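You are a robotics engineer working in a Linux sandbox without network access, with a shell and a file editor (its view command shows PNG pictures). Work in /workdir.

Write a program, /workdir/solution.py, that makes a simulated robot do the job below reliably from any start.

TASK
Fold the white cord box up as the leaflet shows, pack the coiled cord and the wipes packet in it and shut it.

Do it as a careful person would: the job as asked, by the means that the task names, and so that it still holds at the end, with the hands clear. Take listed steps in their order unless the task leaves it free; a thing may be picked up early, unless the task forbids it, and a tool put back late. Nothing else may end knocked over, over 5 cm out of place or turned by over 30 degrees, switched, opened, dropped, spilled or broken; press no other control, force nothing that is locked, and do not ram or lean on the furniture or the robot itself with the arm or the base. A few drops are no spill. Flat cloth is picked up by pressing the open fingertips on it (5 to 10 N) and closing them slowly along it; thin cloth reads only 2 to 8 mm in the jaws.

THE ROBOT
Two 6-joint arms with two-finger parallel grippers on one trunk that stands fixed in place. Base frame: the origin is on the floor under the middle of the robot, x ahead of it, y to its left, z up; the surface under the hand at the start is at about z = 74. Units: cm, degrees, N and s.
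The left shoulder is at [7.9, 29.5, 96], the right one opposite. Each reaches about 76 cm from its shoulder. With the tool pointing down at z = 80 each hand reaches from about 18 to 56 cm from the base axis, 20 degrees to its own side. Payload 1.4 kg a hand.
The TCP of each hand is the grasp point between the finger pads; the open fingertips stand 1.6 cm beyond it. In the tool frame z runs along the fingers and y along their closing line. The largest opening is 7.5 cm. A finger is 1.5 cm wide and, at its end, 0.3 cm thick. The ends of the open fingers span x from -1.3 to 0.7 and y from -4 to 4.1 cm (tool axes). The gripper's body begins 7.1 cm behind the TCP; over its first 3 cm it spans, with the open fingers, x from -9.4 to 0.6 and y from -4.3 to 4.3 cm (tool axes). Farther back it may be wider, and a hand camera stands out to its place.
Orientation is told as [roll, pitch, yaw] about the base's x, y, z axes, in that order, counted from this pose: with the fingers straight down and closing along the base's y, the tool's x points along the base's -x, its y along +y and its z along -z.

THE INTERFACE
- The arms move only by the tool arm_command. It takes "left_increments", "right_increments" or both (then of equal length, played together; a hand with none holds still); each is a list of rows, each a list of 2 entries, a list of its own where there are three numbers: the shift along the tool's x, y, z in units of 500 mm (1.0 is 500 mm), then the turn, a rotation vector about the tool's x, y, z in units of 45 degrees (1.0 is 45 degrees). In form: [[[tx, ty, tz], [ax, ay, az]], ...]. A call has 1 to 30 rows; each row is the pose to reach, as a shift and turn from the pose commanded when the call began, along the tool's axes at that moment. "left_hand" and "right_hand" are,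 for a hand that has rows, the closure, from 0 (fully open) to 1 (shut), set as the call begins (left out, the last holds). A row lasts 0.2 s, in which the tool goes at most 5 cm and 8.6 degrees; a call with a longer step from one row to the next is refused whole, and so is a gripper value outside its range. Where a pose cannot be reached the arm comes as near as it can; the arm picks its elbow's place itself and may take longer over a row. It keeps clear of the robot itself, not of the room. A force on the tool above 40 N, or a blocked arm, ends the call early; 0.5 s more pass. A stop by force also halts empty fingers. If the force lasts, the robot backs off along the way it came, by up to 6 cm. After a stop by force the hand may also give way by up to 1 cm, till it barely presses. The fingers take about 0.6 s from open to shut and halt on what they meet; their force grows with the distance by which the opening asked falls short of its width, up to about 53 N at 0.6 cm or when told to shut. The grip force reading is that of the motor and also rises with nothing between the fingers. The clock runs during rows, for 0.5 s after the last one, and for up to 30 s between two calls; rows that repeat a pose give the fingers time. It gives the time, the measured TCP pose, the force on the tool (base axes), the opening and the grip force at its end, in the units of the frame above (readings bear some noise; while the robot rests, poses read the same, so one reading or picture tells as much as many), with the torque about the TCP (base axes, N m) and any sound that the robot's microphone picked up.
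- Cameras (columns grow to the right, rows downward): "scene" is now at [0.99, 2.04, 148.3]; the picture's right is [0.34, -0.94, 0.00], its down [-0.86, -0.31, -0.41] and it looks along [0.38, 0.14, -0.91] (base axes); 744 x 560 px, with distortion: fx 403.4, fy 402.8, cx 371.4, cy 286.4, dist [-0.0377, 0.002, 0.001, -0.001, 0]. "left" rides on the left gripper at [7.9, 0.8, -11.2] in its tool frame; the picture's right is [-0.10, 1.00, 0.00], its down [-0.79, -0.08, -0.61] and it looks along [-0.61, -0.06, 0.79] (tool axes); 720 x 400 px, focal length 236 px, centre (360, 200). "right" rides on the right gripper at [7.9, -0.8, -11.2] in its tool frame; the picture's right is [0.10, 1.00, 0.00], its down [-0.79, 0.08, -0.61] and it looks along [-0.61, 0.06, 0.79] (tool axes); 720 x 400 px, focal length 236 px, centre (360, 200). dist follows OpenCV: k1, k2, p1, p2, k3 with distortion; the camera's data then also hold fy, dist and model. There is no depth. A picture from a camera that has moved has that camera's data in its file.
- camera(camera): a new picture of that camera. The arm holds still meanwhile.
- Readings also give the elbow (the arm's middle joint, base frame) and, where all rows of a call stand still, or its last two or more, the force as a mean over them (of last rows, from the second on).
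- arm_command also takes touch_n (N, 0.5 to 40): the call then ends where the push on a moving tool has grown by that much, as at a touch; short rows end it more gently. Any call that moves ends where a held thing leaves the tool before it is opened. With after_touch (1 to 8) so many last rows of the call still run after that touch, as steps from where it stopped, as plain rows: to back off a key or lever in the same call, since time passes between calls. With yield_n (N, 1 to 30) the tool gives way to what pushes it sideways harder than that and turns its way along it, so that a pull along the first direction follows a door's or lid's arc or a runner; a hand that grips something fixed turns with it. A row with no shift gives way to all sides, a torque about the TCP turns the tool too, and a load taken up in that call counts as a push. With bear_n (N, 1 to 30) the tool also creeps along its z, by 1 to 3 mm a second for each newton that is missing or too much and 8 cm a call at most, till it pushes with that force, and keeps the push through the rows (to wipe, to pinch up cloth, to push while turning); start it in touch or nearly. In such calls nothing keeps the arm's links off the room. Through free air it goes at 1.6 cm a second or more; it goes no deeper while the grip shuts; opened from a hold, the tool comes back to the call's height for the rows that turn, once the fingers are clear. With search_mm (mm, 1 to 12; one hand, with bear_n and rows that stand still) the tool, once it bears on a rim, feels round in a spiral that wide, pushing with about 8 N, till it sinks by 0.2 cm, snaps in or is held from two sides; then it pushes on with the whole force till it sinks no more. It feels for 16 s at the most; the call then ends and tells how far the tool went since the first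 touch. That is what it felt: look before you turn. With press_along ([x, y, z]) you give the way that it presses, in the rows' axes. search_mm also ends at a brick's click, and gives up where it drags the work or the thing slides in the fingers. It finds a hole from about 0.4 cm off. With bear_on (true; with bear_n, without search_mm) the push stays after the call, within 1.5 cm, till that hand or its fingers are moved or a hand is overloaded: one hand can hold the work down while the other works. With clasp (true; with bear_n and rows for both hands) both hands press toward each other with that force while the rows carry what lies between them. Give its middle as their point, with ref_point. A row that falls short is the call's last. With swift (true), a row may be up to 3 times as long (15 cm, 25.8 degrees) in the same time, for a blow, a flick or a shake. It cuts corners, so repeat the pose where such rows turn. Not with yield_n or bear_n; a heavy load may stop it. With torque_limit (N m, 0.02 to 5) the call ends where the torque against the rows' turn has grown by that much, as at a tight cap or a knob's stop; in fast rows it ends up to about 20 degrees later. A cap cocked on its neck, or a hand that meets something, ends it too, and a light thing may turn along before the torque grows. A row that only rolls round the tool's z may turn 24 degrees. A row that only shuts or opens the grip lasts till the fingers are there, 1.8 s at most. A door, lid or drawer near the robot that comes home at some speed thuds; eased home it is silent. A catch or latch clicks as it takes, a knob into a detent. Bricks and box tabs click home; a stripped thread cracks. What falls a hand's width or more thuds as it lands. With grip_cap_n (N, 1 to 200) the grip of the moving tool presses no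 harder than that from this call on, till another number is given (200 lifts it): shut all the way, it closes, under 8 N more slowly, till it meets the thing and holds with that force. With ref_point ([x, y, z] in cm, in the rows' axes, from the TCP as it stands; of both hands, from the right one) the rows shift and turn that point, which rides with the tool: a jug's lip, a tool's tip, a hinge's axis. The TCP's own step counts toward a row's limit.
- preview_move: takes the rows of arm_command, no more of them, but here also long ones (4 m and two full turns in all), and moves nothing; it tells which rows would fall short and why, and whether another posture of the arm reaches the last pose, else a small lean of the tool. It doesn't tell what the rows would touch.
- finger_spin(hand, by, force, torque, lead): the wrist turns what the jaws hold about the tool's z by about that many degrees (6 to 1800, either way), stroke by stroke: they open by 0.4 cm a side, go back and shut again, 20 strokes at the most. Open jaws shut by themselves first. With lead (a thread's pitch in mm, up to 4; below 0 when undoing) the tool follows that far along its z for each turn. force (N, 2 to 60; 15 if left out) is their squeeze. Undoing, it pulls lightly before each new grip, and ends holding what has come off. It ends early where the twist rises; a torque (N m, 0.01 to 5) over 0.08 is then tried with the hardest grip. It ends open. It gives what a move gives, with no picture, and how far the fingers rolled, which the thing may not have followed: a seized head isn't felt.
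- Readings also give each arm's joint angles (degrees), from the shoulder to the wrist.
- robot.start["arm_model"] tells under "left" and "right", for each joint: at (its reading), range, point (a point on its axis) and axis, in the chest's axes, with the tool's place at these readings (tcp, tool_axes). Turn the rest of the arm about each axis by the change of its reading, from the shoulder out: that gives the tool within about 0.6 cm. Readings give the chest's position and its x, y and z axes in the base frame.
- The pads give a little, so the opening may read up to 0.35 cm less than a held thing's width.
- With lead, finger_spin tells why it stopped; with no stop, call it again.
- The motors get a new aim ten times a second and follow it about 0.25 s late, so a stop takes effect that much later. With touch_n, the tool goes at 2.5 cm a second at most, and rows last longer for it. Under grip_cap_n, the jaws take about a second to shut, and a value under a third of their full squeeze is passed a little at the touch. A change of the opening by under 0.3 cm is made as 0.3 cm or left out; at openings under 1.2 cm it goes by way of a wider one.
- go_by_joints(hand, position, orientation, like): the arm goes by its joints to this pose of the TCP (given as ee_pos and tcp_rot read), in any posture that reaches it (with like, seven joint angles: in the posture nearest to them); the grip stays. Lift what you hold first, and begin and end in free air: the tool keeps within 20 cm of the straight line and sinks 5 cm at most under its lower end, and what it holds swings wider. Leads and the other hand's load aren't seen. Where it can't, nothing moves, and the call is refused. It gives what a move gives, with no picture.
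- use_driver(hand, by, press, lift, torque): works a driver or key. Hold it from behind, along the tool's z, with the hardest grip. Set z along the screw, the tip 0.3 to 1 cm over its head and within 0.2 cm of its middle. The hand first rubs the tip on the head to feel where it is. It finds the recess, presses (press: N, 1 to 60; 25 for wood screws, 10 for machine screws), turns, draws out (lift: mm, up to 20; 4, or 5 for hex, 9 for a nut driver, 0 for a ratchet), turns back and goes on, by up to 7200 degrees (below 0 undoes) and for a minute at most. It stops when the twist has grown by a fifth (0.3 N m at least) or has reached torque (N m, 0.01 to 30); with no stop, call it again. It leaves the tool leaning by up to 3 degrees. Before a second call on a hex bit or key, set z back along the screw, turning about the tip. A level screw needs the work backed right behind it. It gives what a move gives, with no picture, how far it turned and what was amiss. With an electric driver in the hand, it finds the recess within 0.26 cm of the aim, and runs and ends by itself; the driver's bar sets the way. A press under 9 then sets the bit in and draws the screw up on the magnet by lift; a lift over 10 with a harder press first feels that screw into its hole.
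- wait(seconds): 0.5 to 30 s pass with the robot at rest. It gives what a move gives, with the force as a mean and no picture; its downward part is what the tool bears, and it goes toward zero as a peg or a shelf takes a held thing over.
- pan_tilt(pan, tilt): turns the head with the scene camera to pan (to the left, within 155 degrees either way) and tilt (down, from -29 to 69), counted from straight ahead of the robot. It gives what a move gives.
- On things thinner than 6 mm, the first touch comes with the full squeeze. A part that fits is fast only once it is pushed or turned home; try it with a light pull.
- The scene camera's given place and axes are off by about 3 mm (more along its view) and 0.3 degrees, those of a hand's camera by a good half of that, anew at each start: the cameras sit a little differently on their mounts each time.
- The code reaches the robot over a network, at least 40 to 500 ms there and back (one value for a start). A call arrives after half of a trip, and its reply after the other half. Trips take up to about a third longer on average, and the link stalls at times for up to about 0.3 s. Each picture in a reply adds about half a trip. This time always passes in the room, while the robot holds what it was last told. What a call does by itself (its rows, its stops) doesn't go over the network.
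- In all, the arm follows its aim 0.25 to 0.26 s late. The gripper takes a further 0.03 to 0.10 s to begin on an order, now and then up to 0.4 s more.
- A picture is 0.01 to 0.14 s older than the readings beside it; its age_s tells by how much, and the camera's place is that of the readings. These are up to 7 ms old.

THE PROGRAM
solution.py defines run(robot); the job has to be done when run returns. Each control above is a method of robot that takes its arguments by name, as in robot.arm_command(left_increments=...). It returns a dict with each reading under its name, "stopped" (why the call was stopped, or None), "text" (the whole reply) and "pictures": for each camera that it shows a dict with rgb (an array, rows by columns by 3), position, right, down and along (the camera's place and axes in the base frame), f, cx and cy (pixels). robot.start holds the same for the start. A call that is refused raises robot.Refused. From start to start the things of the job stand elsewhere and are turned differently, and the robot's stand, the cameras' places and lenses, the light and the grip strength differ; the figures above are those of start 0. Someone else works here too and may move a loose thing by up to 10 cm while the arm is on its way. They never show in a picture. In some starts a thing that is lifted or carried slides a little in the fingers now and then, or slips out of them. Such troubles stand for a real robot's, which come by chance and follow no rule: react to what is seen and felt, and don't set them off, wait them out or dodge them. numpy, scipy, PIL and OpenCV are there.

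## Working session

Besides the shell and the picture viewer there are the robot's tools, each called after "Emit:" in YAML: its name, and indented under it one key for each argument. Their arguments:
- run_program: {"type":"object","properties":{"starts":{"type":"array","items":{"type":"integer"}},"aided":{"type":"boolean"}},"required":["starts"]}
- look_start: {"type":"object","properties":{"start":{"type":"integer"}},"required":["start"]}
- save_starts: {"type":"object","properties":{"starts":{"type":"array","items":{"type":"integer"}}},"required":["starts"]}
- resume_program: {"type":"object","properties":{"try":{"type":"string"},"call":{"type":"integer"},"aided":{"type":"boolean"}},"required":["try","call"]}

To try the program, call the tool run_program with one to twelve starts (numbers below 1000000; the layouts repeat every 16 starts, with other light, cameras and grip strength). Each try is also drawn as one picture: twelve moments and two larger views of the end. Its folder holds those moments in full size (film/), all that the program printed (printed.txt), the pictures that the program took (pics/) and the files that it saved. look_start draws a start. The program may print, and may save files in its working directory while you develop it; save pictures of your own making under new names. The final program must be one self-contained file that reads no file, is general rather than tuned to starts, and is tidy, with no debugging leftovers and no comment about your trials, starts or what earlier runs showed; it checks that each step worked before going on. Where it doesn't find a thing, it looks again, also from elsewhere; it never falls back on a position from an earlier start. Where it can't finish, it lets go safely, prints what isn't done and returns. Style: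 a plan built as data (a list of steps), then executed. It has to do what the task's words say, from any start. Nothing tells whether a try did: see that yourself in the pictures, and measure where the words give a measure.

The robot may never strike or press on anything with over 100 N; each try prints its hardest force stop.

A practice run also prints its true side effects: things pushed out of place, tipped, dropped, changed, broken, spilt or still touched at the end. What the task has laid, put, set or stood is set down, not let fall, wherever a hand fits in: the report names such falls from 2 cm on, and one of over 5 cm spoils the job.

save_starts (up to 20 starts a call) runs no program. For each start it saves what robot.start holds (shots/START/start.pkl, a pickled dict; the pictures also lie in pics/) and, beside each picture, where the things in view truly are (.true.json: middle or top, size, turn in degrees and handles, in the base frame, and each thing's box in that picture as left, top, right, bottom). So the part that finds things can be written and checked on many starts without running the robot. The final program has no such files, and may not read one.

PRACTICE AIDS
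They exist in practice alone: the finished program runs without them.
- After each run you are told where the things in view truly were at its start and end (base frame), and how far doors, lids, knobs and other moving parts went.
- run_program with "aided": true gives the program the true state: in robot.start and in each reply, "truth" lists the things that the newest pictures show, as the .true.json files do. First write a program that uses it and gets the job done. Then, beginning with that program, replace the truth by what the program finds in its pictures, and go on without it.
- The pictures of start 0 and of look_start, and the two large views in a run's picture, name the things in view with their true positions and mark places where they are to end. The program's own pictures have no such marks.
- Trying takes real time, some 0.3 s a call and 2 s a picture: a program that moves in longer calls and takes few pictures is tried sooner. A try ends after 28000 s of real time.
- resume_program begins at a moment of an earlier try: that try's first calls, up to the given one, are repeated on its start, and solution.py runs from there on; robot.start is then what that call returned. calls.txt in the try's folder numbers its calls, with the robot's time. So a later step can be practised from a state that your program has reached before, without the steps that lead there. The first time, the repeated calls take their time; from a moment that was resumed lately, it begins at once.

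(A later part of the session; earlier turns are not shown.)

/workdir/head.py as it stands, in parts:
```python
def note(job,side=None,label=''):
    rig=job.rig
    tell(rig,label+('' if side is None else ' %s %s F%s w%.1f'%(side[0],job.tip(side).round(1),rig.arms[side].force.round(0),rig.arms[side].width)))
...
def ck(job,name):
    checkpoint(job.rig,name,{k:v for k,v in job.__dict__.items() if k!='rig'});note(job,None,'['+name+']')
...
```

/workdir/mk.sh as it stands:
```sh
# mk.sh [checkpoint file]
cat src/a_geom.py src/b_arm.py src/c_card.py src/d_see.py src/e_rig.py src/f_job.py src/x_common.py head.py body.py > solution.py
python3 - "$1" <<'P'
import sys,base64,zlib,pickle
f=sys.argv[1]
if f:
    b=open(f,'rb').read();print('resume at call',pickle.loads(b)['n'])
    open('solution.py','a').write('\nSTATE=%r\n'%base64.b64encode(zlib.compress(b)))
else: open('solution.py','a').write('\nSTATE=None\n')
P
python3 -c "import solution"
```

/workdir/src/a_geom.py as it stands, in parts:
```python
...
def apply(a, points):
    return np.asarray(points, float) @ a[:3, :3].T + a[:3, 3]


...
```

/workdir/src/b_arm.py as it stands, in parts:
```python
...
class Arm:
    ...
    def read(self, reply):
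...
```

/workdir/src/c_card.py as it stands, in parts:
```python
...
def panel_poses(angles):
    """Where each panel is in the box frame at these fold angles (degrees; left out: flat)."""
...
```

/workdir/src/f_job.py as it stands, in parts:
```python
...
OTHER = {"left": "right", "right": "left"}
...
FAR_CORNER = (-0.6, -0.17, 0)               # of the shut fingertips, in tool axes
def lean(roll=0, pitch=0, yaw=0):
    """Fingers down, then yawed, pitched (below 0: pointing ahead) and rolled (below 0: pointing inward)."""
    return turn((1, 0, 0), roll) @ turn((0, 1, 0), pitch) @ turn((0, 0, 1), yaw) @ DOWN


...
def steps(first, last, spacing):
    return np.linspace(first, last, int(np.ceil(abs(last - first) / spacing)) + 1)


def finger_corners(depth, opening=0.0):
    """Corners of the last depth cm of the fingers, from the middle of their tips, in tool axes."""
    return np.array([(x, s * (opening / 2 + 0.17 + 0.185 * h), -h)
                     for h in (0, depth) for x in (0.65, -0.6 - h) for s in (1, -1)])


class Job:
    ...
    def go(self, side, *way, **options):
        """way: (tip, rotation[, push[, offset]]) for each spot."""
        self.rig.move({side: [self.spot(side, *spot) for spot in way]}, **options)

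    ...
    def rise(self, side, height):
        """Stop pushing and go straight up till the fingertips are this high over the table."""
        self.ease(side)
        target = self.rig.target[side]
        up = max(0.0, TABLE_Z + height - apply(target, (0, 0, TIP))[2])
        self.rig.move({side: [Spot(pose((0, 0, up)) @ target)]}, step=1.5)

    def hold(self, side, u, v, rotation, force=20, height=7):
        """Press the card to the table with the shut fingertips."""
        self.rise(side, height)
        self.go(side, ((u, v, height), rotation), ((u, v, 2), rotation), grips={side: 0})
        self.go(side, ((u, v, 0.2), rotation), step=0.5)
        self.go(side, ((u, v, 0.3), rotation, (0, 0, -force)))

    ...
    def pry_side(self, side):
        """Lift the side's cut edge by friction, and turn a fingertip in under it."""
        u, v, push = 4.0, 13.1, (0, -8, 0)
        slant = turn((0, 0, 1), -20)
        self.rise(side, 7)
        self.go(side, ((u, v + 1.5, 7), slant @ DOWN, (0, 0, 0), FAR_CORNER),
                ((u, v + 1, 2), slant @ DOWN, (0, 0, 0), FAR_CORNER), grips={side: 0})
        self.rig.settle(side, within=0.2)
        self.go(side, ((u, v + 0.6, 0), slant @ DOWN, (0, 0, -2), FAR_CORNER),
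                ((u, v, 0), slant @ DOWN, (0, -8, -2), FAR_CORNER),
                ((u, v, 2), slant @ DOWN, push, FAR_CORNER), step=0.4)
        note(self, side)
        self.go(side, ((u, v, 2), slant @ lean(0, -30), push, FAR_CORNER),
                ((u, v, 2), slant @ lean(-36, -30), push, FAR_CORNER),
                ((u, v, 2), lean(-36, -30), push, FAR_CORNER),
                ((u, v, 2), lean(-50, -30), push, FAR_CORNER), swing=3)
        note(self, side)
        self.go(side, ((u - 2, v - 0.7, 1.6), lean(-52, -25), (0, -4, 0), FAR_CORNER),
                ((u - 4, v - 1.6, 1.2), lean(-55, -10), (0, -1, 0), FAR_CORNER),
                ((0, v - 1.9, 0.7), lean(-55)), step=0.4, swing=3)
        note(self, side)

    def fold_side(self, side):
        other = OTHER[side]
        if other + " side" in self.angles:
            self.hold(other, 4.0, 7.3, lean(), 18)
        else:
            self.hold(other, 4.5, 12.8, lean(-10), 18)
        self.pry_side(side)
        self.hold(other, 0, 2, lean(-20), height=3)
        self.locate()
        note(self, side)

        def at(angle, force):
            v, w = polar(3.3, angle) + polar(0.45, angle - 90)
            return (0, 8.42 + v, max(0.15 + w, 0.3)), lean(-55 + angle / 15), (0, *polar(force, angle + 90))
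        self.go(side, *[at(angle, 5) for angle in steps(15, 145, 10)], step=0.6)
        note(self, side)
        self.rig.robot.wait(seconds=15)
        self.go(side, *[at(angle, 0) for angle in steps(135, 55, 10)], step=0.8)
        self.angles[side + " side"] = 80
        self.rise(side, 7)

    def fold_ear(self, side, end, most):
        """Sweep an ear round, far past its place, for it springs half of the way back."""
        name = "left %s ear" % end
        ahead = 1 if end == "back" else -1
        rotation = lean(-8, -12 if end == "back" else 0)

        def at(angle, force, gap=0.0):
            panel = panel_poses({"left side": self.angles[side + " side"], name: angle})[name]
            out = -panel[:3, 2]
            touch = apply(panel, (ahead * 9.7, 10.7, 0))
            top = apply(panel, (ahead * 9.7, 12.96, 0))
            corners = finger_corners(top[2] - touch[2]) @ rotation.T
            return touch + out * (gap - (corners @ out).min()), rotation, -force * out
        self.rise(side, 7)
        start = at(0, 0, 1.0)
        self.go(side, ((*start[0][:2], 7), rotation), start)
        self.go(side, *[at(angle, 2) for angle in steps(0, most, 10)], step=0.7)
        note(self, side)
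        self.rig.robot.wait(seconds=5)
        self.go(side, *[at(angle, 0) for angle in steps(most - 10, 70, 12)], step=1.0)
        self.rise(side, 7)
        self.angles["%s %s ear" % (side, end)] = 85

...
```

Emit:
resume_program:
  try: "009_start4"
  call: 44
  aided: true

```text
start 4: the program ran to its end; ended at 277 s after 101 calls; force stops 0; side effects: cord box is still touched; picture: runs/028_start4/film.png
truly, at the start (base frame, cm): white cord box middle [37.6, 4.7, 74.1], turned -91.0 degrees; coiled cord middle [48.0, 26.0, 74.8], turned 103.0 degrees; white cord box inside top [37.8, 4.7, 74.3], turned -91.0 degrees; wipes packet middle [33.4, -21.0, 74.8], turned 142.0 degrees; white cord box right front ear middle [28.6, -6.0, 74.1], turned to -0.0 degrees (shut 90.0, open 0.0); white cord box right side middle [37.5, -6.1, 74.1], turned to -0.0 degrees (shut 90.0, open 0.0); white cord box right back ear middle [46.0, -6.1, 74.1], turned to 0.0 degrees (shut 90.0, open 0.0); white cord box front wall middle [29.0, 4.8, 74.1], turned to -0.0 degrees (shut 90.0, open 0.0); white cord box left front ear middle [28.9, 15.5, 74.1], turned to -0.0 degrees (shut 90.0, open 0.0); white cord box wall top middle [26.3, 4.8, 74.1], turned to -0.0 degrees (shut 90.0, open 0.0); white cord box inner wall middle [23.6, 4.8, 74.1], turned to 0.0 degrees (shut 90.0, open 0.0); white cord box left side middle [37.7, 15.5, 74.1], turned to -0.0 degrees (shut 90.0, open 0.0); white cord box back wall middle [46.2, 4.6, 74.1], turned to -0.0 degrees (shut 90.0, open 0.0); white cord box right lid wing middle [54.5, -5.2, 74.1], turned to 0.0 degrees (shut 90.0, open 0.0); white cord box left back ear middle [46.3, 15.3, 74.1], turned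 to 0.0 degrees (shut 90.0, open 0.0); white cord box lid middle [54.3, 4.5, 74.1], turned to -0.0 degrees (shut 90.0, open 0.0)
truly, at the end (base frame, cm): white cord box middle [35.9, 5.7, 74.1], turned -94.0 degrees; coiled cord middle [48.0, 26.0, 74.8], turned 103.0 degrees; white cord box inside top [36.1, 5.7, 74.3], turned -94.0 degrees; wipes packet middle [33.4, -21.0, 74.8], turned 142.0 degrees; white cord box right side middle [35.3, -3.0, 76.5], turned to 82.1 degrees (shut 90.0, open 0.0); white cord box left back ear middle [45.0, 13.5, 76.5], turned to 8.3 degrees (shut 90.0, open 0.0); white cord box right back ear middle [43.9, -3.1, 76.5], turned to 8.8 degrees (shut 90.0, open 0.0); white cord box right front ear middle [26.5, -2.4, 76.5], turned to 0.4 degrees (shut 90.0, open 0.0); white cord box back wall middle [44.5, 5.1, 74.1], turned to 0.1 degrees (shut 90.0, open 0.0); white cord box front wall middle [27.3, 6.3, 74.2], turned to 0.4 degrees (shut 90.0, open 0.0); white cord box left side middle [36.5, 14.4, 76.5], turned to 82.4 degrees (shut 90.0, open 0.0); white cord box left lid wing middle [53.5, 14.2, 74.2], turned to 0.6 degrees (shut 90.0, open 0.0); white cord box wall top middle [24.6, 6.5, 74.2], turned to -0.2 degrees (shut 90.0, open 0.0); white cord box lid middle [52.6, 4.6, 74.2], turned to 0.0 degrees (shut 90.0, open 0.0); white cord box inner wall middle [22.0, 6.7, 74.2], turned to 1.2 degrees (shut 90.0, open 0.0); white cord box left front ear middle [27.7, 15.1, 76.5], turned to -1.1 degrees (shut 90.0, open 0.0)
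truly, parts that move: white cord box right front ear turns from 90 (shut) to 0 (open) degrees: -0 at the start, -7.7 to 2.1 on the way, 0.4 at the end; white cord box right side turns from 90 (shut) to 0 (open) degrees: -0 at the start, -0.2 to 138.2 on the way, 82.1 at the end; white cord box right back ear turns from 90 (shut) to 0 (open) degrees: 0 at the start, -7.7 to 8.8 on the way, 8.8 at the end; white cord box front wall turns from 90 (shut) to 0 (open) degrees: -0 at the start, -0 to 0.4 on the way, 0.4 at the end; white cord box left front ear turns from 90 (shut) to 0 (open) degrees: -0 at the start, -8.4 to -0 on the way, -1.1 at the end; white cord box wall top turns from 90 (shut) to 0 (open) degrees: -0 at the start, -0.3 to -0 on the way, -0.2 at the end; white cord box inner wall turns from 90 (shut) to 0 (open) degrees: 0 at the start, 0 to 1.2 on the way, 1.2 at the end; white cord box left side turns from 90 (shut) to 0 (open) degrees: -0 at the start, -0 to 138.5 on the way, 82.4 at the end
 l [ 3.4 12.9  1.9] F[ 0.  8. -3.] w0.0 | Rb0.8 | 37.6 4.6 75.0 y-0.6 t4
 l [ 2.6 12.5  1.3] F[-3.  5.  3.] w0.0 | Rb0.8 | 37.4 4.5 75.1 y0.0 t4
 l [ 0.7 11.9  0.3] F[-5.  2.  4.] w0.0 | Rb0.8 | 37.3 4.5 74.9 y0.6 t3
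 l [ 1.2 12.4  0.2] F[-3. -0.  2.] w0.0 | Ls14.2 Rs1.4 Rb0.8 | 37.1 3.7 74.1 y2.1 t0
 l [-0.4  6.1  2.4] F[-6.  6.  8.] w0.0 | Ls135.9 Rs1.4 Lf-1.9 Lb-1.9 Rb0.8 | 37.1 3.7 74.1 y2.0 t0
[ls] | Ls82.4 Rs1.4 Lf-1.0 Lb-1.0 Rb0.8 Rw0.4 | 37.1 3.7 74.1 y2.0 t0
 r [ 3.6 13.1  1.6] F[ 1. -6. -4.] w0.0 | Ls82.3 Rs7.4 Lf-1.0 Lb-1.0 Rb0.8 B1.1 Rw0.4 | 37.1 3.7 74.5 y2.1 t3
 r [ 3.2 12.4  1.8] F[ 2. -3.  3.] w0.0 | Ls82.3 Rs6.9 Lf-1.0 Lb-1.0 Rb0.8 F0.3 B1.7 Lw0.4 Rw0.4 | 37.1 3.9 74.8 y2.1 t5
 r [ 1.3 12.3  0.2] F[-4. -4.  3.] w0.0 | Ls82.2 Rs5.0 Lf-1.0 Lb-1.0 Rb0.8 F0.4 B0.5 Lw0.7 Rw0.4 | 36.5 4.3 74.2 y-1.5 t1
 r [ 2.7 13.1  0.3] F[-3.  0.  2.] w0.0 | Ls82.1 Rs6.5 Lf-1.0 Lb-1.0 Rb0.8 F0.3 Rw0.3 | 36.0 5.7 74.1 y-4.1 t0
 r [0.1 5.8 2.8] F[-6. -6.  8.] w0.0 | Ls82.1 Rs135.9 Lf-1.0 Rf-2.0 Lb-1.0 Rb-2.0 Rw0.3 | 36.0 5.7 74.1 y-4.1 t0
[rs] | Ls82.1 Rs82.2 Lf-1.0 Rf-0.9 Lb-1.0 Rb-0.9 Rw0.3 | 36.0 5.7 74.1 y-4.1 t0
 r [-4.5  8.5  2.3] F[-6. -3.  3.] w0.0 | Ls82.1 Rs96.6 Lf-1.0 Rf1.0 Lb-1.0 Rb-0.9 I1.1 Lw0.7 | 36.0 5.7 74.1 y-4.1 t0
 r [-9.5  6.4  7.2] F[ 0. -1. -2.] w0.0 | Ls82.1 Rs82.3 Lf-0.9 Rf0.4 Lb-1.0 Rb-1.0 T-0.3 I0.6 Lw0.7 | 36.0 5.7 74.1 y-4.1 t0
 r [2.2 9.2 1.9] F[ 6.  4. -3.] w0.0 | Ls82.1 Rs88.9 Lf-0.9 Rf0.4 Lb-1.0 Rb8.0 T-0.3 I0.6 Rw0.3 | 36.0 5.7 74.1 y-4.1 t0
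[re] | Ls82.1 Rs82.2 Lf-0.9 Rf0.4 Lb-0.9 Rb8.8 T-0.3 I0.6 Rw0.3 | 36.0 5.8 74.1 y-4.1 t0
 l [-4.5  8.1  2.7] F[-6.  3.  3.] w0.0 | Ls104.4 Rs82.2 Lf-0.6 Rf0.4 Lb-0.9 Rb8.8 I1.2 Rw0.3 | 36.0 5.8 74.1 y-4.1 t0
 l [-9.3  6.5  7. ] F[-1. -0. -3.] w0.0 | Ls82.4 Rs82.2 Lf-1.1 Rf0.4 Lb-1.1 Rb8.8 I1.2 Rw0.3 | 36.0 5.8 74.1 y-4.1 t0
 l [2.8 8.8 2.5] F[ 4. -3. -1.] w0.0 | Ls93.2 Rs82.2 Lf-1.1 Rf0.4 Lb8.9 Rb8.8 F0.4 I1.2 Lw0.6 | 35.9 5.8 74.1 y-3.7 t0
[le] | Ls82.4 Rs82.1 Lf-1.1 Rf0.4 Lb8.3 Rb8.8 F0.4 I1.2 Lw0.6 | 35.9 5.7 74.1 y-4.1 t0
```

```bash
cd /workdir && python3 - <<'E'
s=open('src/f_job.py').read()
a=s.index("        self.go(side, ((u - 2, v - 0.7, 1.6)");b=s.index("    def fold_side")
s=s[:a]+'''        self.go(side, ((u - 2, v - 0.5, 1.8), lean(-56, -25), (0, -6, 0), FAR_CORNER),
                ((u - 5, v - 1.5, 1.3), lean(-60, -10), (0, -4, 0), FAR_CORNER),
                ((0, v - 2.3, 1.0), lean(-60), (0, -3, 0)),
                ((1, v - 2.3, 1.0), lean(-60)), step=0.4, swing=3)
        note(self, side)

'''+s[b:]
s=s.replace("self.hold(other, 4.0, 7.3, lean(), 18)","self.hold(other, 4.0, 7.5, lean(), 14)").replace("self.hold(other, 0, 2, lean(-20), height=3)","self.hold(other, 0, 2, lean(-20))").replace("self.hold(other, 4.5, 12.8, lean(-10), 18)","self.hold(other, 4.5, 12.8, lean(-10), 14)")
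a=s.index("    def fold_ear(");
s=s[:a]+'''    def fold_ear(self, side, end, opening):
        """Sweep an ear round with the inner finger, and squeeze it toward its side, for it springs half way back."""
        name = "left %s ear" % end
        ahead = 1 if end == "back" else -1
        inner = np.array([0, -3.85, 0])

        def at(angle, force, gap=0.0):
            rotation = lean(-np.clip(18 - angle / 5, 0, 18), -10 if end == "back" else 0)
            panel = panel_poses({"left side": 86, name: angle})[name]
            out = -panel[:3, 2]
            corners = finger_corners(2.0) @ rotation.T
            lead = corners[np.argsort(corners @ out)[:2]].mean(axis=0) if angle > 20 else corners[:2].mean(axis=0)
            touch = apply(panel, (ahead * 10.5, 10.7, 0)) - lead * (1, 1, 0)
            touch += out * (gap - ((touch + corners - panel[:3, 3]) @ out).min())
            return (*touch[:2], 2.2), rotation, -force * out * (1, 1, 0), inner
        self.rise(side, 7)
        tip, rotation, _, _ = at(0, 0, 1.2)
        self.go(side, ((*tip[:2], 7), rotation, (0, 0, 0), inner), (tip, rotation, (0, 0, 0), inner), grips={side: 7.5})
        for first in (0, 30, 60, 90):
            self.go(side, *[at(angle, 4) for angle in steps(first, first + 30, 10)], step=0.7)
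            note(self, side, str(np.round(at(first + 30, 0)[0], 1)) + str(self.tip(side, inner).round(1)))
        tip, rotation, _, _ = at(135, 0)
        self.go(side, ((tip[0], 8.6, 2.2), rotation), step=0.5)
        note(self, side)
        self.go(side, ((tip[0], 8.55 - opening / 2, 2.2), rotation), grips={side: opening}, step=0.3, rest=3)
        self.rig.robot.wait(seconds=5)
        note(self, side)
        self.go(side, ((tip[0], 8.0, 2.2), rotation), grips={side: 7.5}, rest=3)
        self.rise(side, 7)
        self.angles["%s %s ear" % (side, end)] = 85
        note(self, side)

    def fold_ears(self, side):
        self.hold(OTHER[side], 0, 4.5, lean(-15))
        self.locate()
        self.fold_ear(side, "front", 2.0)
        self.fold_ear(side, "back", 1.0)
'''
open('src/f_job.py','w').write(s)
E
cat > body.py <<'E'
def exp(job):
    job.fold_side('right');ck(job,'rs')
    job.fold_ears('right');ck(job,'re')
    job.fold_ears('left');ck(job,'le')
E
sh mk.sh runs/028_start4/ck_ls.pkl
```

```text
resume at call 71
```

```bash
cd /workdir; ls; cat mk.sh; cat head.py; cat body.py; wc -l src/*
```

```text
ba.py
ba2.py
body.py
err.py
err2.py
fits.pkl
head.py
kin.py
lib0.py
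lib1.py
mk.sh
mos.py
pics
runs
shots
solution.py
src
start0
v
vis.py
# mk.sh [checkpoint file]
cat src/a_geom.py src/b_arm.py src/c_card.py src/d_see.py src/e_rig.py src/f_job.py src/x_common.py head.py body.py > solution.py
python3 - "$1" <<'P'
import sys,base64,zlib,pickle
f=sys.argv[1]
if f:
    b=open(f,'rb').read();print('resume at call',pickle.loads(b)['n'])
    open('solution.py','a').write('\nSTATE=%r\n'%base64.b64encode(zlib.compress(b)))
else: open('solution.py','a').write('\nSTATE=None\n')
P
python3 -c "import solution"
def note(job,side=None,label=''):
    rig=job.rig
    tell(rig,label+('' if side is None else ' %s %s F%s w%.1f'%(side[0],job.tip(side).round(1),rig.arms[side].force.round(0),rig.arms[side].width)))
def true_locate(self):
    self.rig.view('scene');self.rig.take(self.rig.robot.wait(seconds=0.5))
    self.box=flat_pose(*truth_box(self.rig.reply['truth']),TABLE_Z)
if not hasattr(Job,'locate'): Job.locate=true_locate
def ang(job):
    return {t['name'][15:]:t['now'] for t in job.rig.reply['truth'] if 'now' in t and t['name'].startswith('white cord box')}
def ck(job,name):
    checkpoint(job.rig,name,{k:v for k,v in job.__dict__.items() if k!='rig'});note(job,None,'['+name+']')
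def run(robot):
    if STATE: rig,extra=restore(robot)
    else:
        rig=Rig(Counted(robot));extra=calibrate(rig,rig.robot)
    job=Job(rig)
    if isinstance(extra,dict): job.__dict__.update(extra)
    else: job.box=extra
    try: exp(job)
    except Failure as e: print('FAIL',e);note(job)
def exp(job):
    job.fold_side('right');ck(job,'rs')
    job.fold_ears('right');ck(job,'re')
    job.fold_ears('left');ck(job,'le')
   83 src/a_geom.py
  133 src/b_arm.py
   71 src/c_card.py
   91 src/d_see.py
  110 src/e_rig.py
  150 src/f_job.py
   62 src/x_common.py
  700 total
```

```bash
cd /workdir; cat src/a_geom.py src/b_arm.py src/c_card.py
```

```text
"""Fold the cord box as its leaflet shows, pack the cord and the wipes, and shut it."""
import cv2
import numpy as np
from scipy.ndimage import map_coordinates
from scipy.optimize import least_squares
from scipy.spatial.transform import Rotation

HANDS = ("left", "right")
SIGN = {"left": 1, "right": -1}
TABLE_Z = 74.0
TIP = 1.65                                  # fingertips beyond the TCP, cm
DOWN = np.diag([-1.0, 1.0, -1.0])           # tool axes with the fingers straight down


class Failure(Exception):
    """A step could not be done."""


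# ---------------------------------------------------------------- poses (4 x 4, cm)

def turn(axis, degrees):
    """Rotation matrix about an axis."""
    x, y, z = np.asarray(axis, float) / np.linalg.norm(axis)
    k = np.array([[0, -z, y], [z, 0, -x], [-y, x, 0]])
    a = np.radians(degrees)
    return np.eye(3) + np.sin(a) * k + (1 - np.cos(a)) * k @ k


def from_rotvec(degrees):
    size = np.linalg.norm(degrees)
    return turn(degrees, size) if size > 1e-9 else np.eye(3)


def to_rotvec(matrix):
    return np.degrees(cv2.Rodrigues(np.ascontiguousarray(matrix))[0].ravel()) if np.trace(matrix) < 2.99 \
        else np.degrees([matrix[2, 1] - matrix[1, 2], matrix[0, 2] - matrix[2, 0], matrix[1, 0] - matrix[0, 1]]) / 2


def pose(position=(0, 0, 0), rotation=None):
    out = np.eye(4)
    out[:3, 3] = position
    if rotation is not None:
        out[:3, :3] = rotation
    return out


def small_pose(x):
    """Pose from a rotation vector (degrees) and a shift."""
    return pose(x[3:6], from_rotvec(x[:3]))


def flat_pose(x, y, yaw, z=0.0):
    return pose((x, y, z), turn((0, 0, 1), yaw))


def hinge_pose(point, axis, degrees):
    rotation = turn(axis, degrees)
    return pose(point - rotation @ point, rotation)


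def inverse(a):
    return pose(-a[:3, :3].T @ a[:3, 3], a[:3, :3].T)


def apply(a, points):
    return np.asarray(points, float) @ a[:3, :3].T + a[:3, 3]


def rpy(roll, pitch, yaw):
    return Rotation.from_euler("xyz", [roll, pitch, yaw], degrees=True).as_matrix() @ DOWN


def to_rpy(rotation):
    return Rotation.from_matrix(rotation @ DOWN).as_euler("xyz", degrees=True)


def between(a, b, step, swing):
    """Poses from a (left out) to b, at most step cm and swing degrees apart."""
    spin = to_rotvec(a[:3, :3].T @ b[:3, :3])
    shift = b[:3, 3] - a[:3, 3]
    n = max(1, int(np.ceil(max(np.linalg.norm(shift) / step, np.linalg.norm(spin) / swing) - 1e-6)))
    return [pose(a[:3, 3] + shift * i / n, a[:3, :3] @ from_rotvec(spin * i / n)) for i in range(1, n + 1)]


# ---------------------------------------------------------------- one arm

JOINTS = [0, 1, 3, 4, 5, 6]                 # the readings' joints that really move
FRICTION = np.array([0.40, 1.25, 0.85, 0.70, 0.62, 0.65])   # degrees a joint trails its command
STIFFNESS = np.array([80.0, 80.0, 80.0, 10.0, 10.0, 10.0])  # N m a radian
TRAIL_BIAS = np.array([0.0, 0.0, -0.2, 0.0, 0.0, 0.0])
# Prior spread of: joint offsets (6), base turn and shift (6), tool turn and shift (6), backlash (6)
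ERROR_SPREAD = np.array([2, 3, 3, 3, 3, 3, .7, 1.2, .7, 1.5, 1, 1, 1.5, .5, 2, .25, .25, .25, .25, .05, .05, .1, .1, .15])


class Arm:
    """Kinematics of one arm, and the learned difference between its readings and its true pose."""

    def __init__(self, side, start):
        model = start["arm_model"][side]
        chest = pose(start["chest position"], np.array(start["chest axes"], float).T)
        self.side = side
        self.zero = np.array(model["at"], float)[JOINTS]
        self.limits = np.array(model["range"], float)[JOINTS]
        self.points = apply(chest, np.array(model["point"])[JOINTS])
        self.axes = np.array(model["axis"], float)[JOINTS] @ chest[:3, :3].T
        self.axes /= np.linalg.norm(self.axes, axis=1)[:, None]
        self.home = chest @ pose(model["tcp"], Rotation.from_matrix(np.array(model["tool_axes"]).T).as_matrix())
        self.cross = np.array([[[0, -z, y], [z, 0, -x], [-y, x, 0]] for x, y, z in self.axes])
        self.cross2 = self.cross @ self.cross
        self.error = np.zeros(len(ERROR_SPREAD))
        self.to_fingers = np.eye(4)         # from the tool as its camera implies it to the real fingers
        self.sightings = []
        self.play = np.zeros(6)             # the side, -1 to 1, from which each joint came
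        self.lead = np.zeros(6)             # how far each joint's command is ahead of its aim
        self.push = np.zeros(3)             # the force that the fingertips are to exert
        self.q = None
        self.read(start)
        self.command = self.reading
        self.aim = self.q.copy()

    def read(self, reply):
        self.reading = pose(reply[self.side + "_ee_pos"], rpy(*reply[self.side + "_tcp_rot"]))
        q = self.solve(self.reading, np.array(reply[self.side + "_joint angles"], float)[JOINTS], margin=-9)[0]
        if self.q is not None:
            self.play = np.clip(self.play + (q - self.q) / 0.3, -1, 1)
        self.q = q
        self.width = reply[self.side + "_gripper_width"]
        self.force = np.array(reply[self.side + "_ft_force"], float)

    def chain(self, q):
        """The nominal tool pose, and each joint's point and axis."""
        angles = np.radians(q - self.zero)
        turns = np.eye(3) + np.sin(angles)[:, None, None] * self.cross + (1 - np.cos(angles))[:, None, None] * self.cross2
        rotation, shift, points, axes = np.eye(3), np.zeros(3), [], []
        for point, axis, step in zip(self.points, self.axes, turns):
            points.append(rotation @ point + shift)
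            axes.append(rotation @ axis)
            rotation = rotation @ step
            shift = points[-1] - rotation @ point
        return pose(shift, rotation) @ self.home, np.array(points), np.array(axes)

    def solve(self, target, seed, margin=2.5):
        """Joint angles for a nominal pose, and by how much (cm) they miss it."""
        q = np.array(seed, float)
        for _ in range(40):
            tool, points, axes = self.chain(q)
            gap = np.r_[target[:3, 3] - tool[:3, 3], 0.2 * to_rotvec(target[:3, :3] @ tool[:3, :3].T)]
            if np.linalg.norm(gap) < 2e-3:
                break
            jacobian = np.r_[np.radians(np.cross(axes, tool[:3, 3] - points).T), 0.2 * axes.T]
            step = np.linalg.solve(jacobian.T @ jacobian + 1e-4 * np.eye(6), jacobian.T @ gap)
            moved = np.clip(q + step * min(1, 25 / np.abs(step).max()), self.limits[:, 0] + margin, self.limits[:, 1] - margin)
            if np.abs(moved - q).max() < 1e-3:
                break
            q = moved
        return q, np.linalg.norm(gap)

    def base_error(self, error):
        return pose(self.points[0]) @ small_pose(error[6:12]) @ pose(-self.points[0])

    def seen_pose(self, q, play, error):
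        return self.base_error(error) @ self.chain(q + error[:6] - error[18:] * play)[0] @ small_pose(error[12:18])

    def true_pose(self):
        return self.seen_pose(self.q, self.play, self.error) @ self.to_fingers

    def joints_for(self, target, seed):
        """Joint readings at which the real fingers are at the target (backlash aside), and the miss."""
        nominal = inverse(self.base_error(self.error)) @ target @ inverse(small_pose(self.error[12:18]) @ self.to_fingers)
        offset = self.error[:6]
        self.limits += offset[:, None]
        q, miss = self.solve(nominal, seed + offset)
        self.limits -= offset[:, None]
        return q - offset, miss

    def learn(self):
        """Fit the error model to all sightings: (joints, play, seen tool pose, weight matrix)."""
        def misfit(x):
            error = x * ERROR_SPREAD
            rows = [x]
            for q, play, seen, weight in self.sightings:
                gap = inverse(seen) @ self.seen_pose(q, play, error)
                rows.append(weight @ np.r_[to_rotvec(gap[:3, :3]), gap[:3, 3]])
            return np.concatenate(rows)
        fit = least_squares(misfit, self.error / ERROR_SPREAD, loss="soft_l1", f_scale=2.0, max_nfev=12)
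        self.error = fit.x * ERROR_SPREAD

    def commands(self, path, pushes):
        """Nominal poses to command so that the real fingers follow the path and push, soft joints and all."""
        out = []
        for target, self.push in zip(path, pushes):
            q, miss = self.joints_for(target, self.aim)
            if miss > 0.25:
                raise Failure("the %s arm cannot reach %s" % (self.side, np.round(target[:3, 3], 1)))
            self.lead = np.clip(self.lead + (q - self.aim) * FRICTION / 0.15, -FRICTION, FRICTION)
            self.aim = q
            out.append(self.command_now())
        return out

    def command_now(self):
        tool, points, axes = self.chain(self.aim)
        torque = np.cross(axes, apply(tool, (0, 0, TIP)) - points) @ self.push / 100
        q = self.aim + self.lead + TRAIL_BIAS + self.error[18:] * np.clip(self.lead / FRICTION, -1, 1) \
            + np.degrees(torque / STIFFNESS)
        return self.chain(np.clip(q, self.limits[:, 0] + 0.7, self.limits[:, 1] - 0.7))[0]

    def correct(self):
        """The next command that takes the joints from where they stick to their aim."""
        gap = self.aim + self.error[18:] * self.play - self.q
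        for j in range(6):
            if abs(gap[j]) > 0.06:
                same_way = gap[j] * self.lead[j] > 0
                self.lead[j] = self.lead[j] + gap[j] if same_way else np.sign(gap[j]) * FRICTION[j] * 0.95
        self.lead = np.clip(self.lead, -2.5 * FRICTION, 2.5 * FRICTION)
        return self.command_now()


# ---------------------------------------------------------------- the card
# Box frame: origin on the table under the middle of the floor panel; u toward the lid, v to the left, w up.

CARD = 0.3


def mirrored(half):
    return half + [(u, -v) for u, v in reversed(half)]


def make_panels():
    """name: (parent, hinge point, hinge axis, outline while flat)"""
    panels = {
        "floor": (None, (0, 0), (1, 0), mirrored([(6.23, 8.42), (-6.27, 8.42)])),
        "front wall": ("floor", (-6.27, 0), (0, 1), mirrored([(-6.27, 8.55), (-11.0, 8.55)])),
        "wall top": ("front wall", (-11.0, 0), (0, 1), mirrored([(-11.0, 8.15), (-11.68, 8.15)])),
        "inner wall": ("wall top", (-11.68, 0), (0, 1), mirrored(
            [(-11.68, 8.15), (-16.13, 7.9), (-16.13, 6.25), (-16.43, 6.1), (-16.43, 3.1), (-16.13, 2.95)])),
        "back wall": ("floor", (6.23, 0), (0, -1), mirrored([(10.92, 8.42), (6.23, 8.42)])),
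        "lid": ("back wall", (10.92, 0), (0, -1), mirrored([(22.5, 7.95), (10.92, 7.95)])),
        "lid flap": ("lid", (22.5, 0), (0, -1), mirrored([(26.55, 6.33), (22.5, 7.53)])),
    }
    for side, s in SIGN.items():
        def outline(points):
            return [(u, s * v) for u, v in points][::s]
        panels[side + " side"] = ("floor", (0, s * 8.42), (s, 0), outline(
            [(5.9, 8.42), (5.9, 13.12), (-5.92, 13.12), (-5.92, 8.42)]))
        panels[side + " front ear"] = (side + " side", (-5.92, 0), (0, 1), outline(
            [(-5.92, 8.7), (-5.92, 12.96), (-9.75, 12.96), (-11.85, 11.92), (-11.85, 8.7)]))
        panels[side + " back ear"] = (side + " side", (5.9, 0), (0, -1), outline(
            [(11.54, 8.7), (11.54, 11.93), (9.45, 12.96), (5.9, 12.96), (5.9, 8.7)]))
        panels[side + " lid wing"] = ("lid", (0, s * 7.95), (s, 0), outline(
            [(22.0, 7.95), (20.52, 11.9), (16.15, 11.9), (14.3, 11.05), (12.55, 9.75), (11.85, 8.7), (11.65, 7.95)]))
    return panels


PANELS = make_panels()


def panel_poses(angles):
    """Where each panel is in the box frame at these fold angles (degrees; left out: flat)."""
    poses = {}
    for name, (parent, point, axis, _) in PANELS.items():
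        poses[name] = np.eye(4) if parent is None else \
            poses[parent] @ hinge_pose(np.array([*point, CARD / 2]), (*axis, 0), angles.get(name, 0.0))
    return poses


def rim_samples(spacing=0.45):
    """Points along the blank's cut edge: panel name -> (points, outward normals)."""
    outlines = {name: np.array(panel[3], np.float32) for name, panel in PANELS.items()}
    samples = {}
    for name, outline in outlines.items():
        points, normals = [], []
        for a, b in zip(outline, np.roll(outline, -1, axis=0)):
            length = float(np.linalg.norm(b - a))
            along = (b - a) / length
            normal = np.array([along[1], -along[0]])
            for s in np.arange(0.3, length - 0.25, spacing):
                beyond = tuple(float(x) for x in a + along * s + 0.1 * normal)
                if all(cv2.pointPolygonTest(other, beyond, False) < 0 for other in outlines.values()):
                    points.append([*(a + along * s), CARD * 2 / 3])
                    normals.append([*normal, 0])
        if points:
            samples[name] = np.array(points, float), np.array(normals, float)
    return samples


RIM = rim_samples()
```

```bash
cd /workdir; cat src/d_see.py src/e_rig.py
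```

```text
# ---------------------------------------------------------------- pictures

class View:
    """A picture, its camera, and which pixels look like card or like the mat."""

    def __init__(self, picture):
        axes = np.array([picture["right"], picture["down"], picture["along"]], float).T
        self.pose = pose(picture["position"], Rotation.from_matrix(axes).as_matrix())
        self.focal = np.array([picture["f"], picture.get("fy", picture["f"])], float)
        self.centre = np.array([picture["cx"], picture["cy"]], float)
        self.dist = np.array(picture.get("dist", np.zeros(5)), float)
        self.rgb = np.asarray(picture["rgb"])
        image = self.rgb.astype(np.float32)
        self.grey = (image[..., 1] + image[..., 2]) / 2
        smooth = cv2.GaussianBlur(image, (0, 0), 0.8)
        self.colour = smooth / np.percentile(smooth.reshape(-1, 3), 96, axis=0)
        red, green, blue = self.colour.transpose(2, 0, 1)
        self.mat = ((red > 1.2 * blue) & (red > 0.2) & (green < 0.75)).astype(np.float32)
        self.card = (self.colour.min(axis=2) > 0.6).astype(np.float32)

    def distort(self, x, y):
        k1, k2, p1, p2, k3 = self.dist
        r = np.minimum(x * x + y * y, 4.0)
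        gain = 1 + r * (k1 + r * (k2 + r * k3))
        return x * gain + 2 * p1 * x * y + p2 * (r + 2 * x * x), y * gain + p1 * (r + 2 * y * y) + 2 * p2 * x * y

    def project(self, points, camera=None):
        local = apply(inverse(self.pose if camera is None else camera), points)
        depth = np.maximum(local[..., 2], 0.5)
        return np.stack(self.distort(local[..., 0] / depth, local[..., 1] / depth), -1) * self.focal + self.centre

    def on_plane(self, pixels, z):
        """The points at height z that these pixels show."""
        seen = (np.asarray(pixels, float) - self.centre) / self.focal
        ideal = seen.copy()
        for _ in range(6):
            ideal += seen - np.stack(self.distort(ideal[..., 0], ideal[..., 1]), -1)
        rays = np.concatenate([ideal, np.ones(ideal.shape[:-1] + (1,))], -1) @ self.pose[:3, :3].T
        return self.pose[:3, 3] + rays * ((z - self.pose[2, 3]) / rays[..., 2])[..., None]

    def sample(self, image, pixels):
        return map_coordinates(image, [pixels[..., 1], pixels[..., 0]], order=1, mode="nearest")

    def inside(self, pixels, border=1):
        height, width = self.grey.shape
        return ((pixels > border) & (pixels < (width - 1 - border, height - 1 - border))).all(axis=-1)

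    def find_edges(self, pixels, normals, reach):
        """Along each normal, the nearby step from card to mat: (offset in pixels, found)."""
        steps = np.arange(-reach - 4, reach + 4.01, 0.5)
        line = pixels[:, None] + normals[:, None] * steps[None, :, None]
        grey = self.sample(self.grey, line)
        drop = (grey[:, 6:-10] - grey[:, 10:-6]) * (self.sample(self.card, line)[:, 2:-14] > 0.5) \
            * (self.sample(self.mat, line)[:, 14:-2] > 0.5) * self.inside(line)[:, 8:-8]
        best = drop.argmax(axis=1)
        rows = np.arange(len(best))
        window = best[:, None] + np.arange(2, 15)
        slope = np.maximum(-np.diff(grey[rows[:, None], window], axis=1), 0) ** 2 + 1e-9
        offset = (slope * (steps[window[:, :-1]] + 0.25)).sum(axis=1) / slope.sum(axis=1)
        return offset, drop[rows, best] > 15


def rim_points(angles, names=None):
    """Points on the card's cut edge in the box frame, with a second point along the edge and a third outside it."""
    poses = panel_poses(angles)
    parts = [[apply(poses[name], points + 0.05 * shift) for shift in (0, np.cross(normals, (0, 0, 1)), normals)]
             for name, (points, normals) in RIM.items() if names is None or name in names]
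    return np.concatenate(parts, axis=1)


def fit_edges(view, draw, spread, reaches):
    """Fit parameters x (prior: 0 +- spread) so that the pixels draw(x) lie on the card's edge.

    Gives x, its information matrix and the number of edge points that agree."""
    x = np.zeros(len(spread))
    for reach in reaches:
        pixels, along, outside = draw(x)
        along = along - pixels
        normals = np.c_[along[:, 1], -along[:, 0]] / (np.linalg.norm(along, axis=1)[:, None] + 1e-9)
        normals *= np.sign(((outside - pixels) * normals).sum(axis=1))[:, None]
        offset, found = view.find_edges(pixels, normals, reach)
        edge, normals = (pixels + normals * offset[:, None])[found], normals[found]
        noise = max(0.5, reach / 4)

        def misfit(x):
            return np.r_[((draw(x)[0][found] - edge) * normals).sum(axis=1) / noise, x / spread]
        fit = least_squares(misfit, x, loss="cauchy", x_scale=spread, max_nfev=15)
        x = fit.x
    return x, fit.jac.T @ fit.jac, int((np.abs(fit.fun[:found.sum()]) < 2).sum())


# ---------------------------------------------------------------- both arms and the cameras

def finger_pose(tip, rotation, offset=(0, 0, 0)):
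    """Tool pose that puts the fingertips' middle (plus an offset in tool axes) at a point."""
    return pose(np.asarray(tip, float) - rotation @ (np.array([0, 0, TIP]) + offset), rotation)


class Spot:
    """A pose of the real fingers, and the force that they exert there."""

    def __init__(self, tool, push=(0, 0, 0)):
        self.pose = tool
        self.push = np.asarray(push, float)


class Rig:
    """Moves the real fingers to poses in the room, and takes pictures."""

    def __init__(self, robot):
        self.robot = robot
        self.arms = {side: Arm(side, robot.start) for side in HANDS}
        self.target = {side: arm.true_pose() for side, arm in self.arms.items()}
        self.reply = robot.start

    def take(self, reply):
        self.reply = reply
        for arm in self.arms.values():
            arm.read(reply)

    def send(self, commands, grips=None, **options):
        """Play lists of nominal poses, one list a hand."""
        count = max(len(rows) for rows in commands.values())
        rows = {side: poses + poses[-1:] * (count - len(poses)) for side, poses in commands.items()}
        last = {side: self.arms[side].command for side in rows}
        fine = {side: [] for side in rows}
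        for i in range(count):
            parts = {side: between(last[side], rows[side][i], 4.8, 8.2) for side in rows}
            for side, part in parts.items():
                fine[side] += part + part[-1:] * (max(map(len, parts.values())) - len(part))
                last[side] = rows[side][i]
        for first in range(0, len(next(iter(fine.values()))), 30):
            call = dict(options)
            for side, poses in fine.items():
                steps = [inverse(self.arms[side].command) @ row for row in poses[first:first + 30]]
                call[side + "_increments"] = [[(step[:3, 3] / 50).tolist(), (to_rotvec(step[:3, :3]) / 45).tolist()]
                                              for step in steps]
                if grips and side in grips:
                    call[side + "_hand"] = float(np.clip(1 - grips[side] / 7.5, 0, 1))
                self.arms[side].command = poses[first:first + 30][-1]
            self.take(self.robot.arm_command(**call))
            if self.reply["stopped"] or "out of reach" in self.reply["text"]:
                note = self.reply["stopped"] or [line for line in self.reply["text"].split("\n") if "out of reach" in line][0]
                for side in fine:
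                    arm = self.arms[side]
                    arm.command, arm.aim, arm.lead, arm.push = arm.reading, arm.q.copy(), np.zeros(6), np.zeros(3)
                    self.target[side] = arm.true_pose()
                raise Failure("a move was cut short: " + str(note))

    def move(self, ways, grips=None, step=2.5, swing=6.0, rest=0, **options):
        """Take each hand through its list of spots. grips: opening in cm, set as the move begins."""
        commands = {}
        for side, way in ways.items():
            arm, last = self.arms[side], self.target[side]
            path, pushes = [], [arm.push]
            for spot in way:
                part = between(last, spot.pose, step, swing)
                part += part[-1:] * (int(np.linalg.norm(spot.push - pushes[-1]) / 3) + 1 - len(part))
                path += part
                pushes += list(np.linspace(pushes[-1], spot.push, len(part) + 1)[1:])
                last = spot.pose
            commands[side] = arm.commands(path, pushes[1:])
            commands[side] += commands[side][-1:] * rest
            self.target[side] = last
        self.send(commands, grips, **options)

    def grip(self, grips, **options):
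        self.send({side: [self.arms[side].command] * 3 for side in grips}, grips, **options)

    def settle(self, *sides, within=0.08):
        """In free air, nudge the joints till the fingertips are at their target."""
        for _ in range(5):
            off = [side for side in sides if np.linalg.norm(self.tip_error(side)) > within]
            if not off:
                break
            self.send({side: [self.arms[side].correct()] * 2 for side in off})

    def tip_error(self, side):
        return apply(self.arms[side].true_pose(), (0, 0, TIP)) - apply(self.target[side], (0, 0, TIP))

    def view(self, camera):
        return View(self.robot.camera(camera=camera)["pictures"][camera])

    def sight(self, side, points, coarse=True):
        """Take a hand picture of known edge points in the room and keep it as a sighting of that hand."""
        arm = self.arms[side]
        self.take(self.robot.wait(seconds=0.5))
        view = self.view(side)
        mount = inverse(arm.reading) @ view.pose
        guess = arm.seen_pose(arm.q, arm.play, arm.error)
        x, information, agreeing = fit_edges(
            view, lambda x: view.project(points, guess @ small_pose(x) @ mount),
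            np.array([4, 4, 4, 1, 1, 1.0]), (30, 20, 10, 5, 3, 2) if coarse else (10, 5, 3, 2))
        if agreeing < 40:
            return None
        covariance = 4 * np.linalg.inv(information) + np.diag([0.12, 0.12, 0.12, 0.05, 0.05, 0.05]) ** 2
        arm.sightings.append((arm.q, arm.play, guess @ small_pose(x), np.linalg.cholesky(np.linalg.inv(covariance)).T))
        arm.learn()
        return x
```

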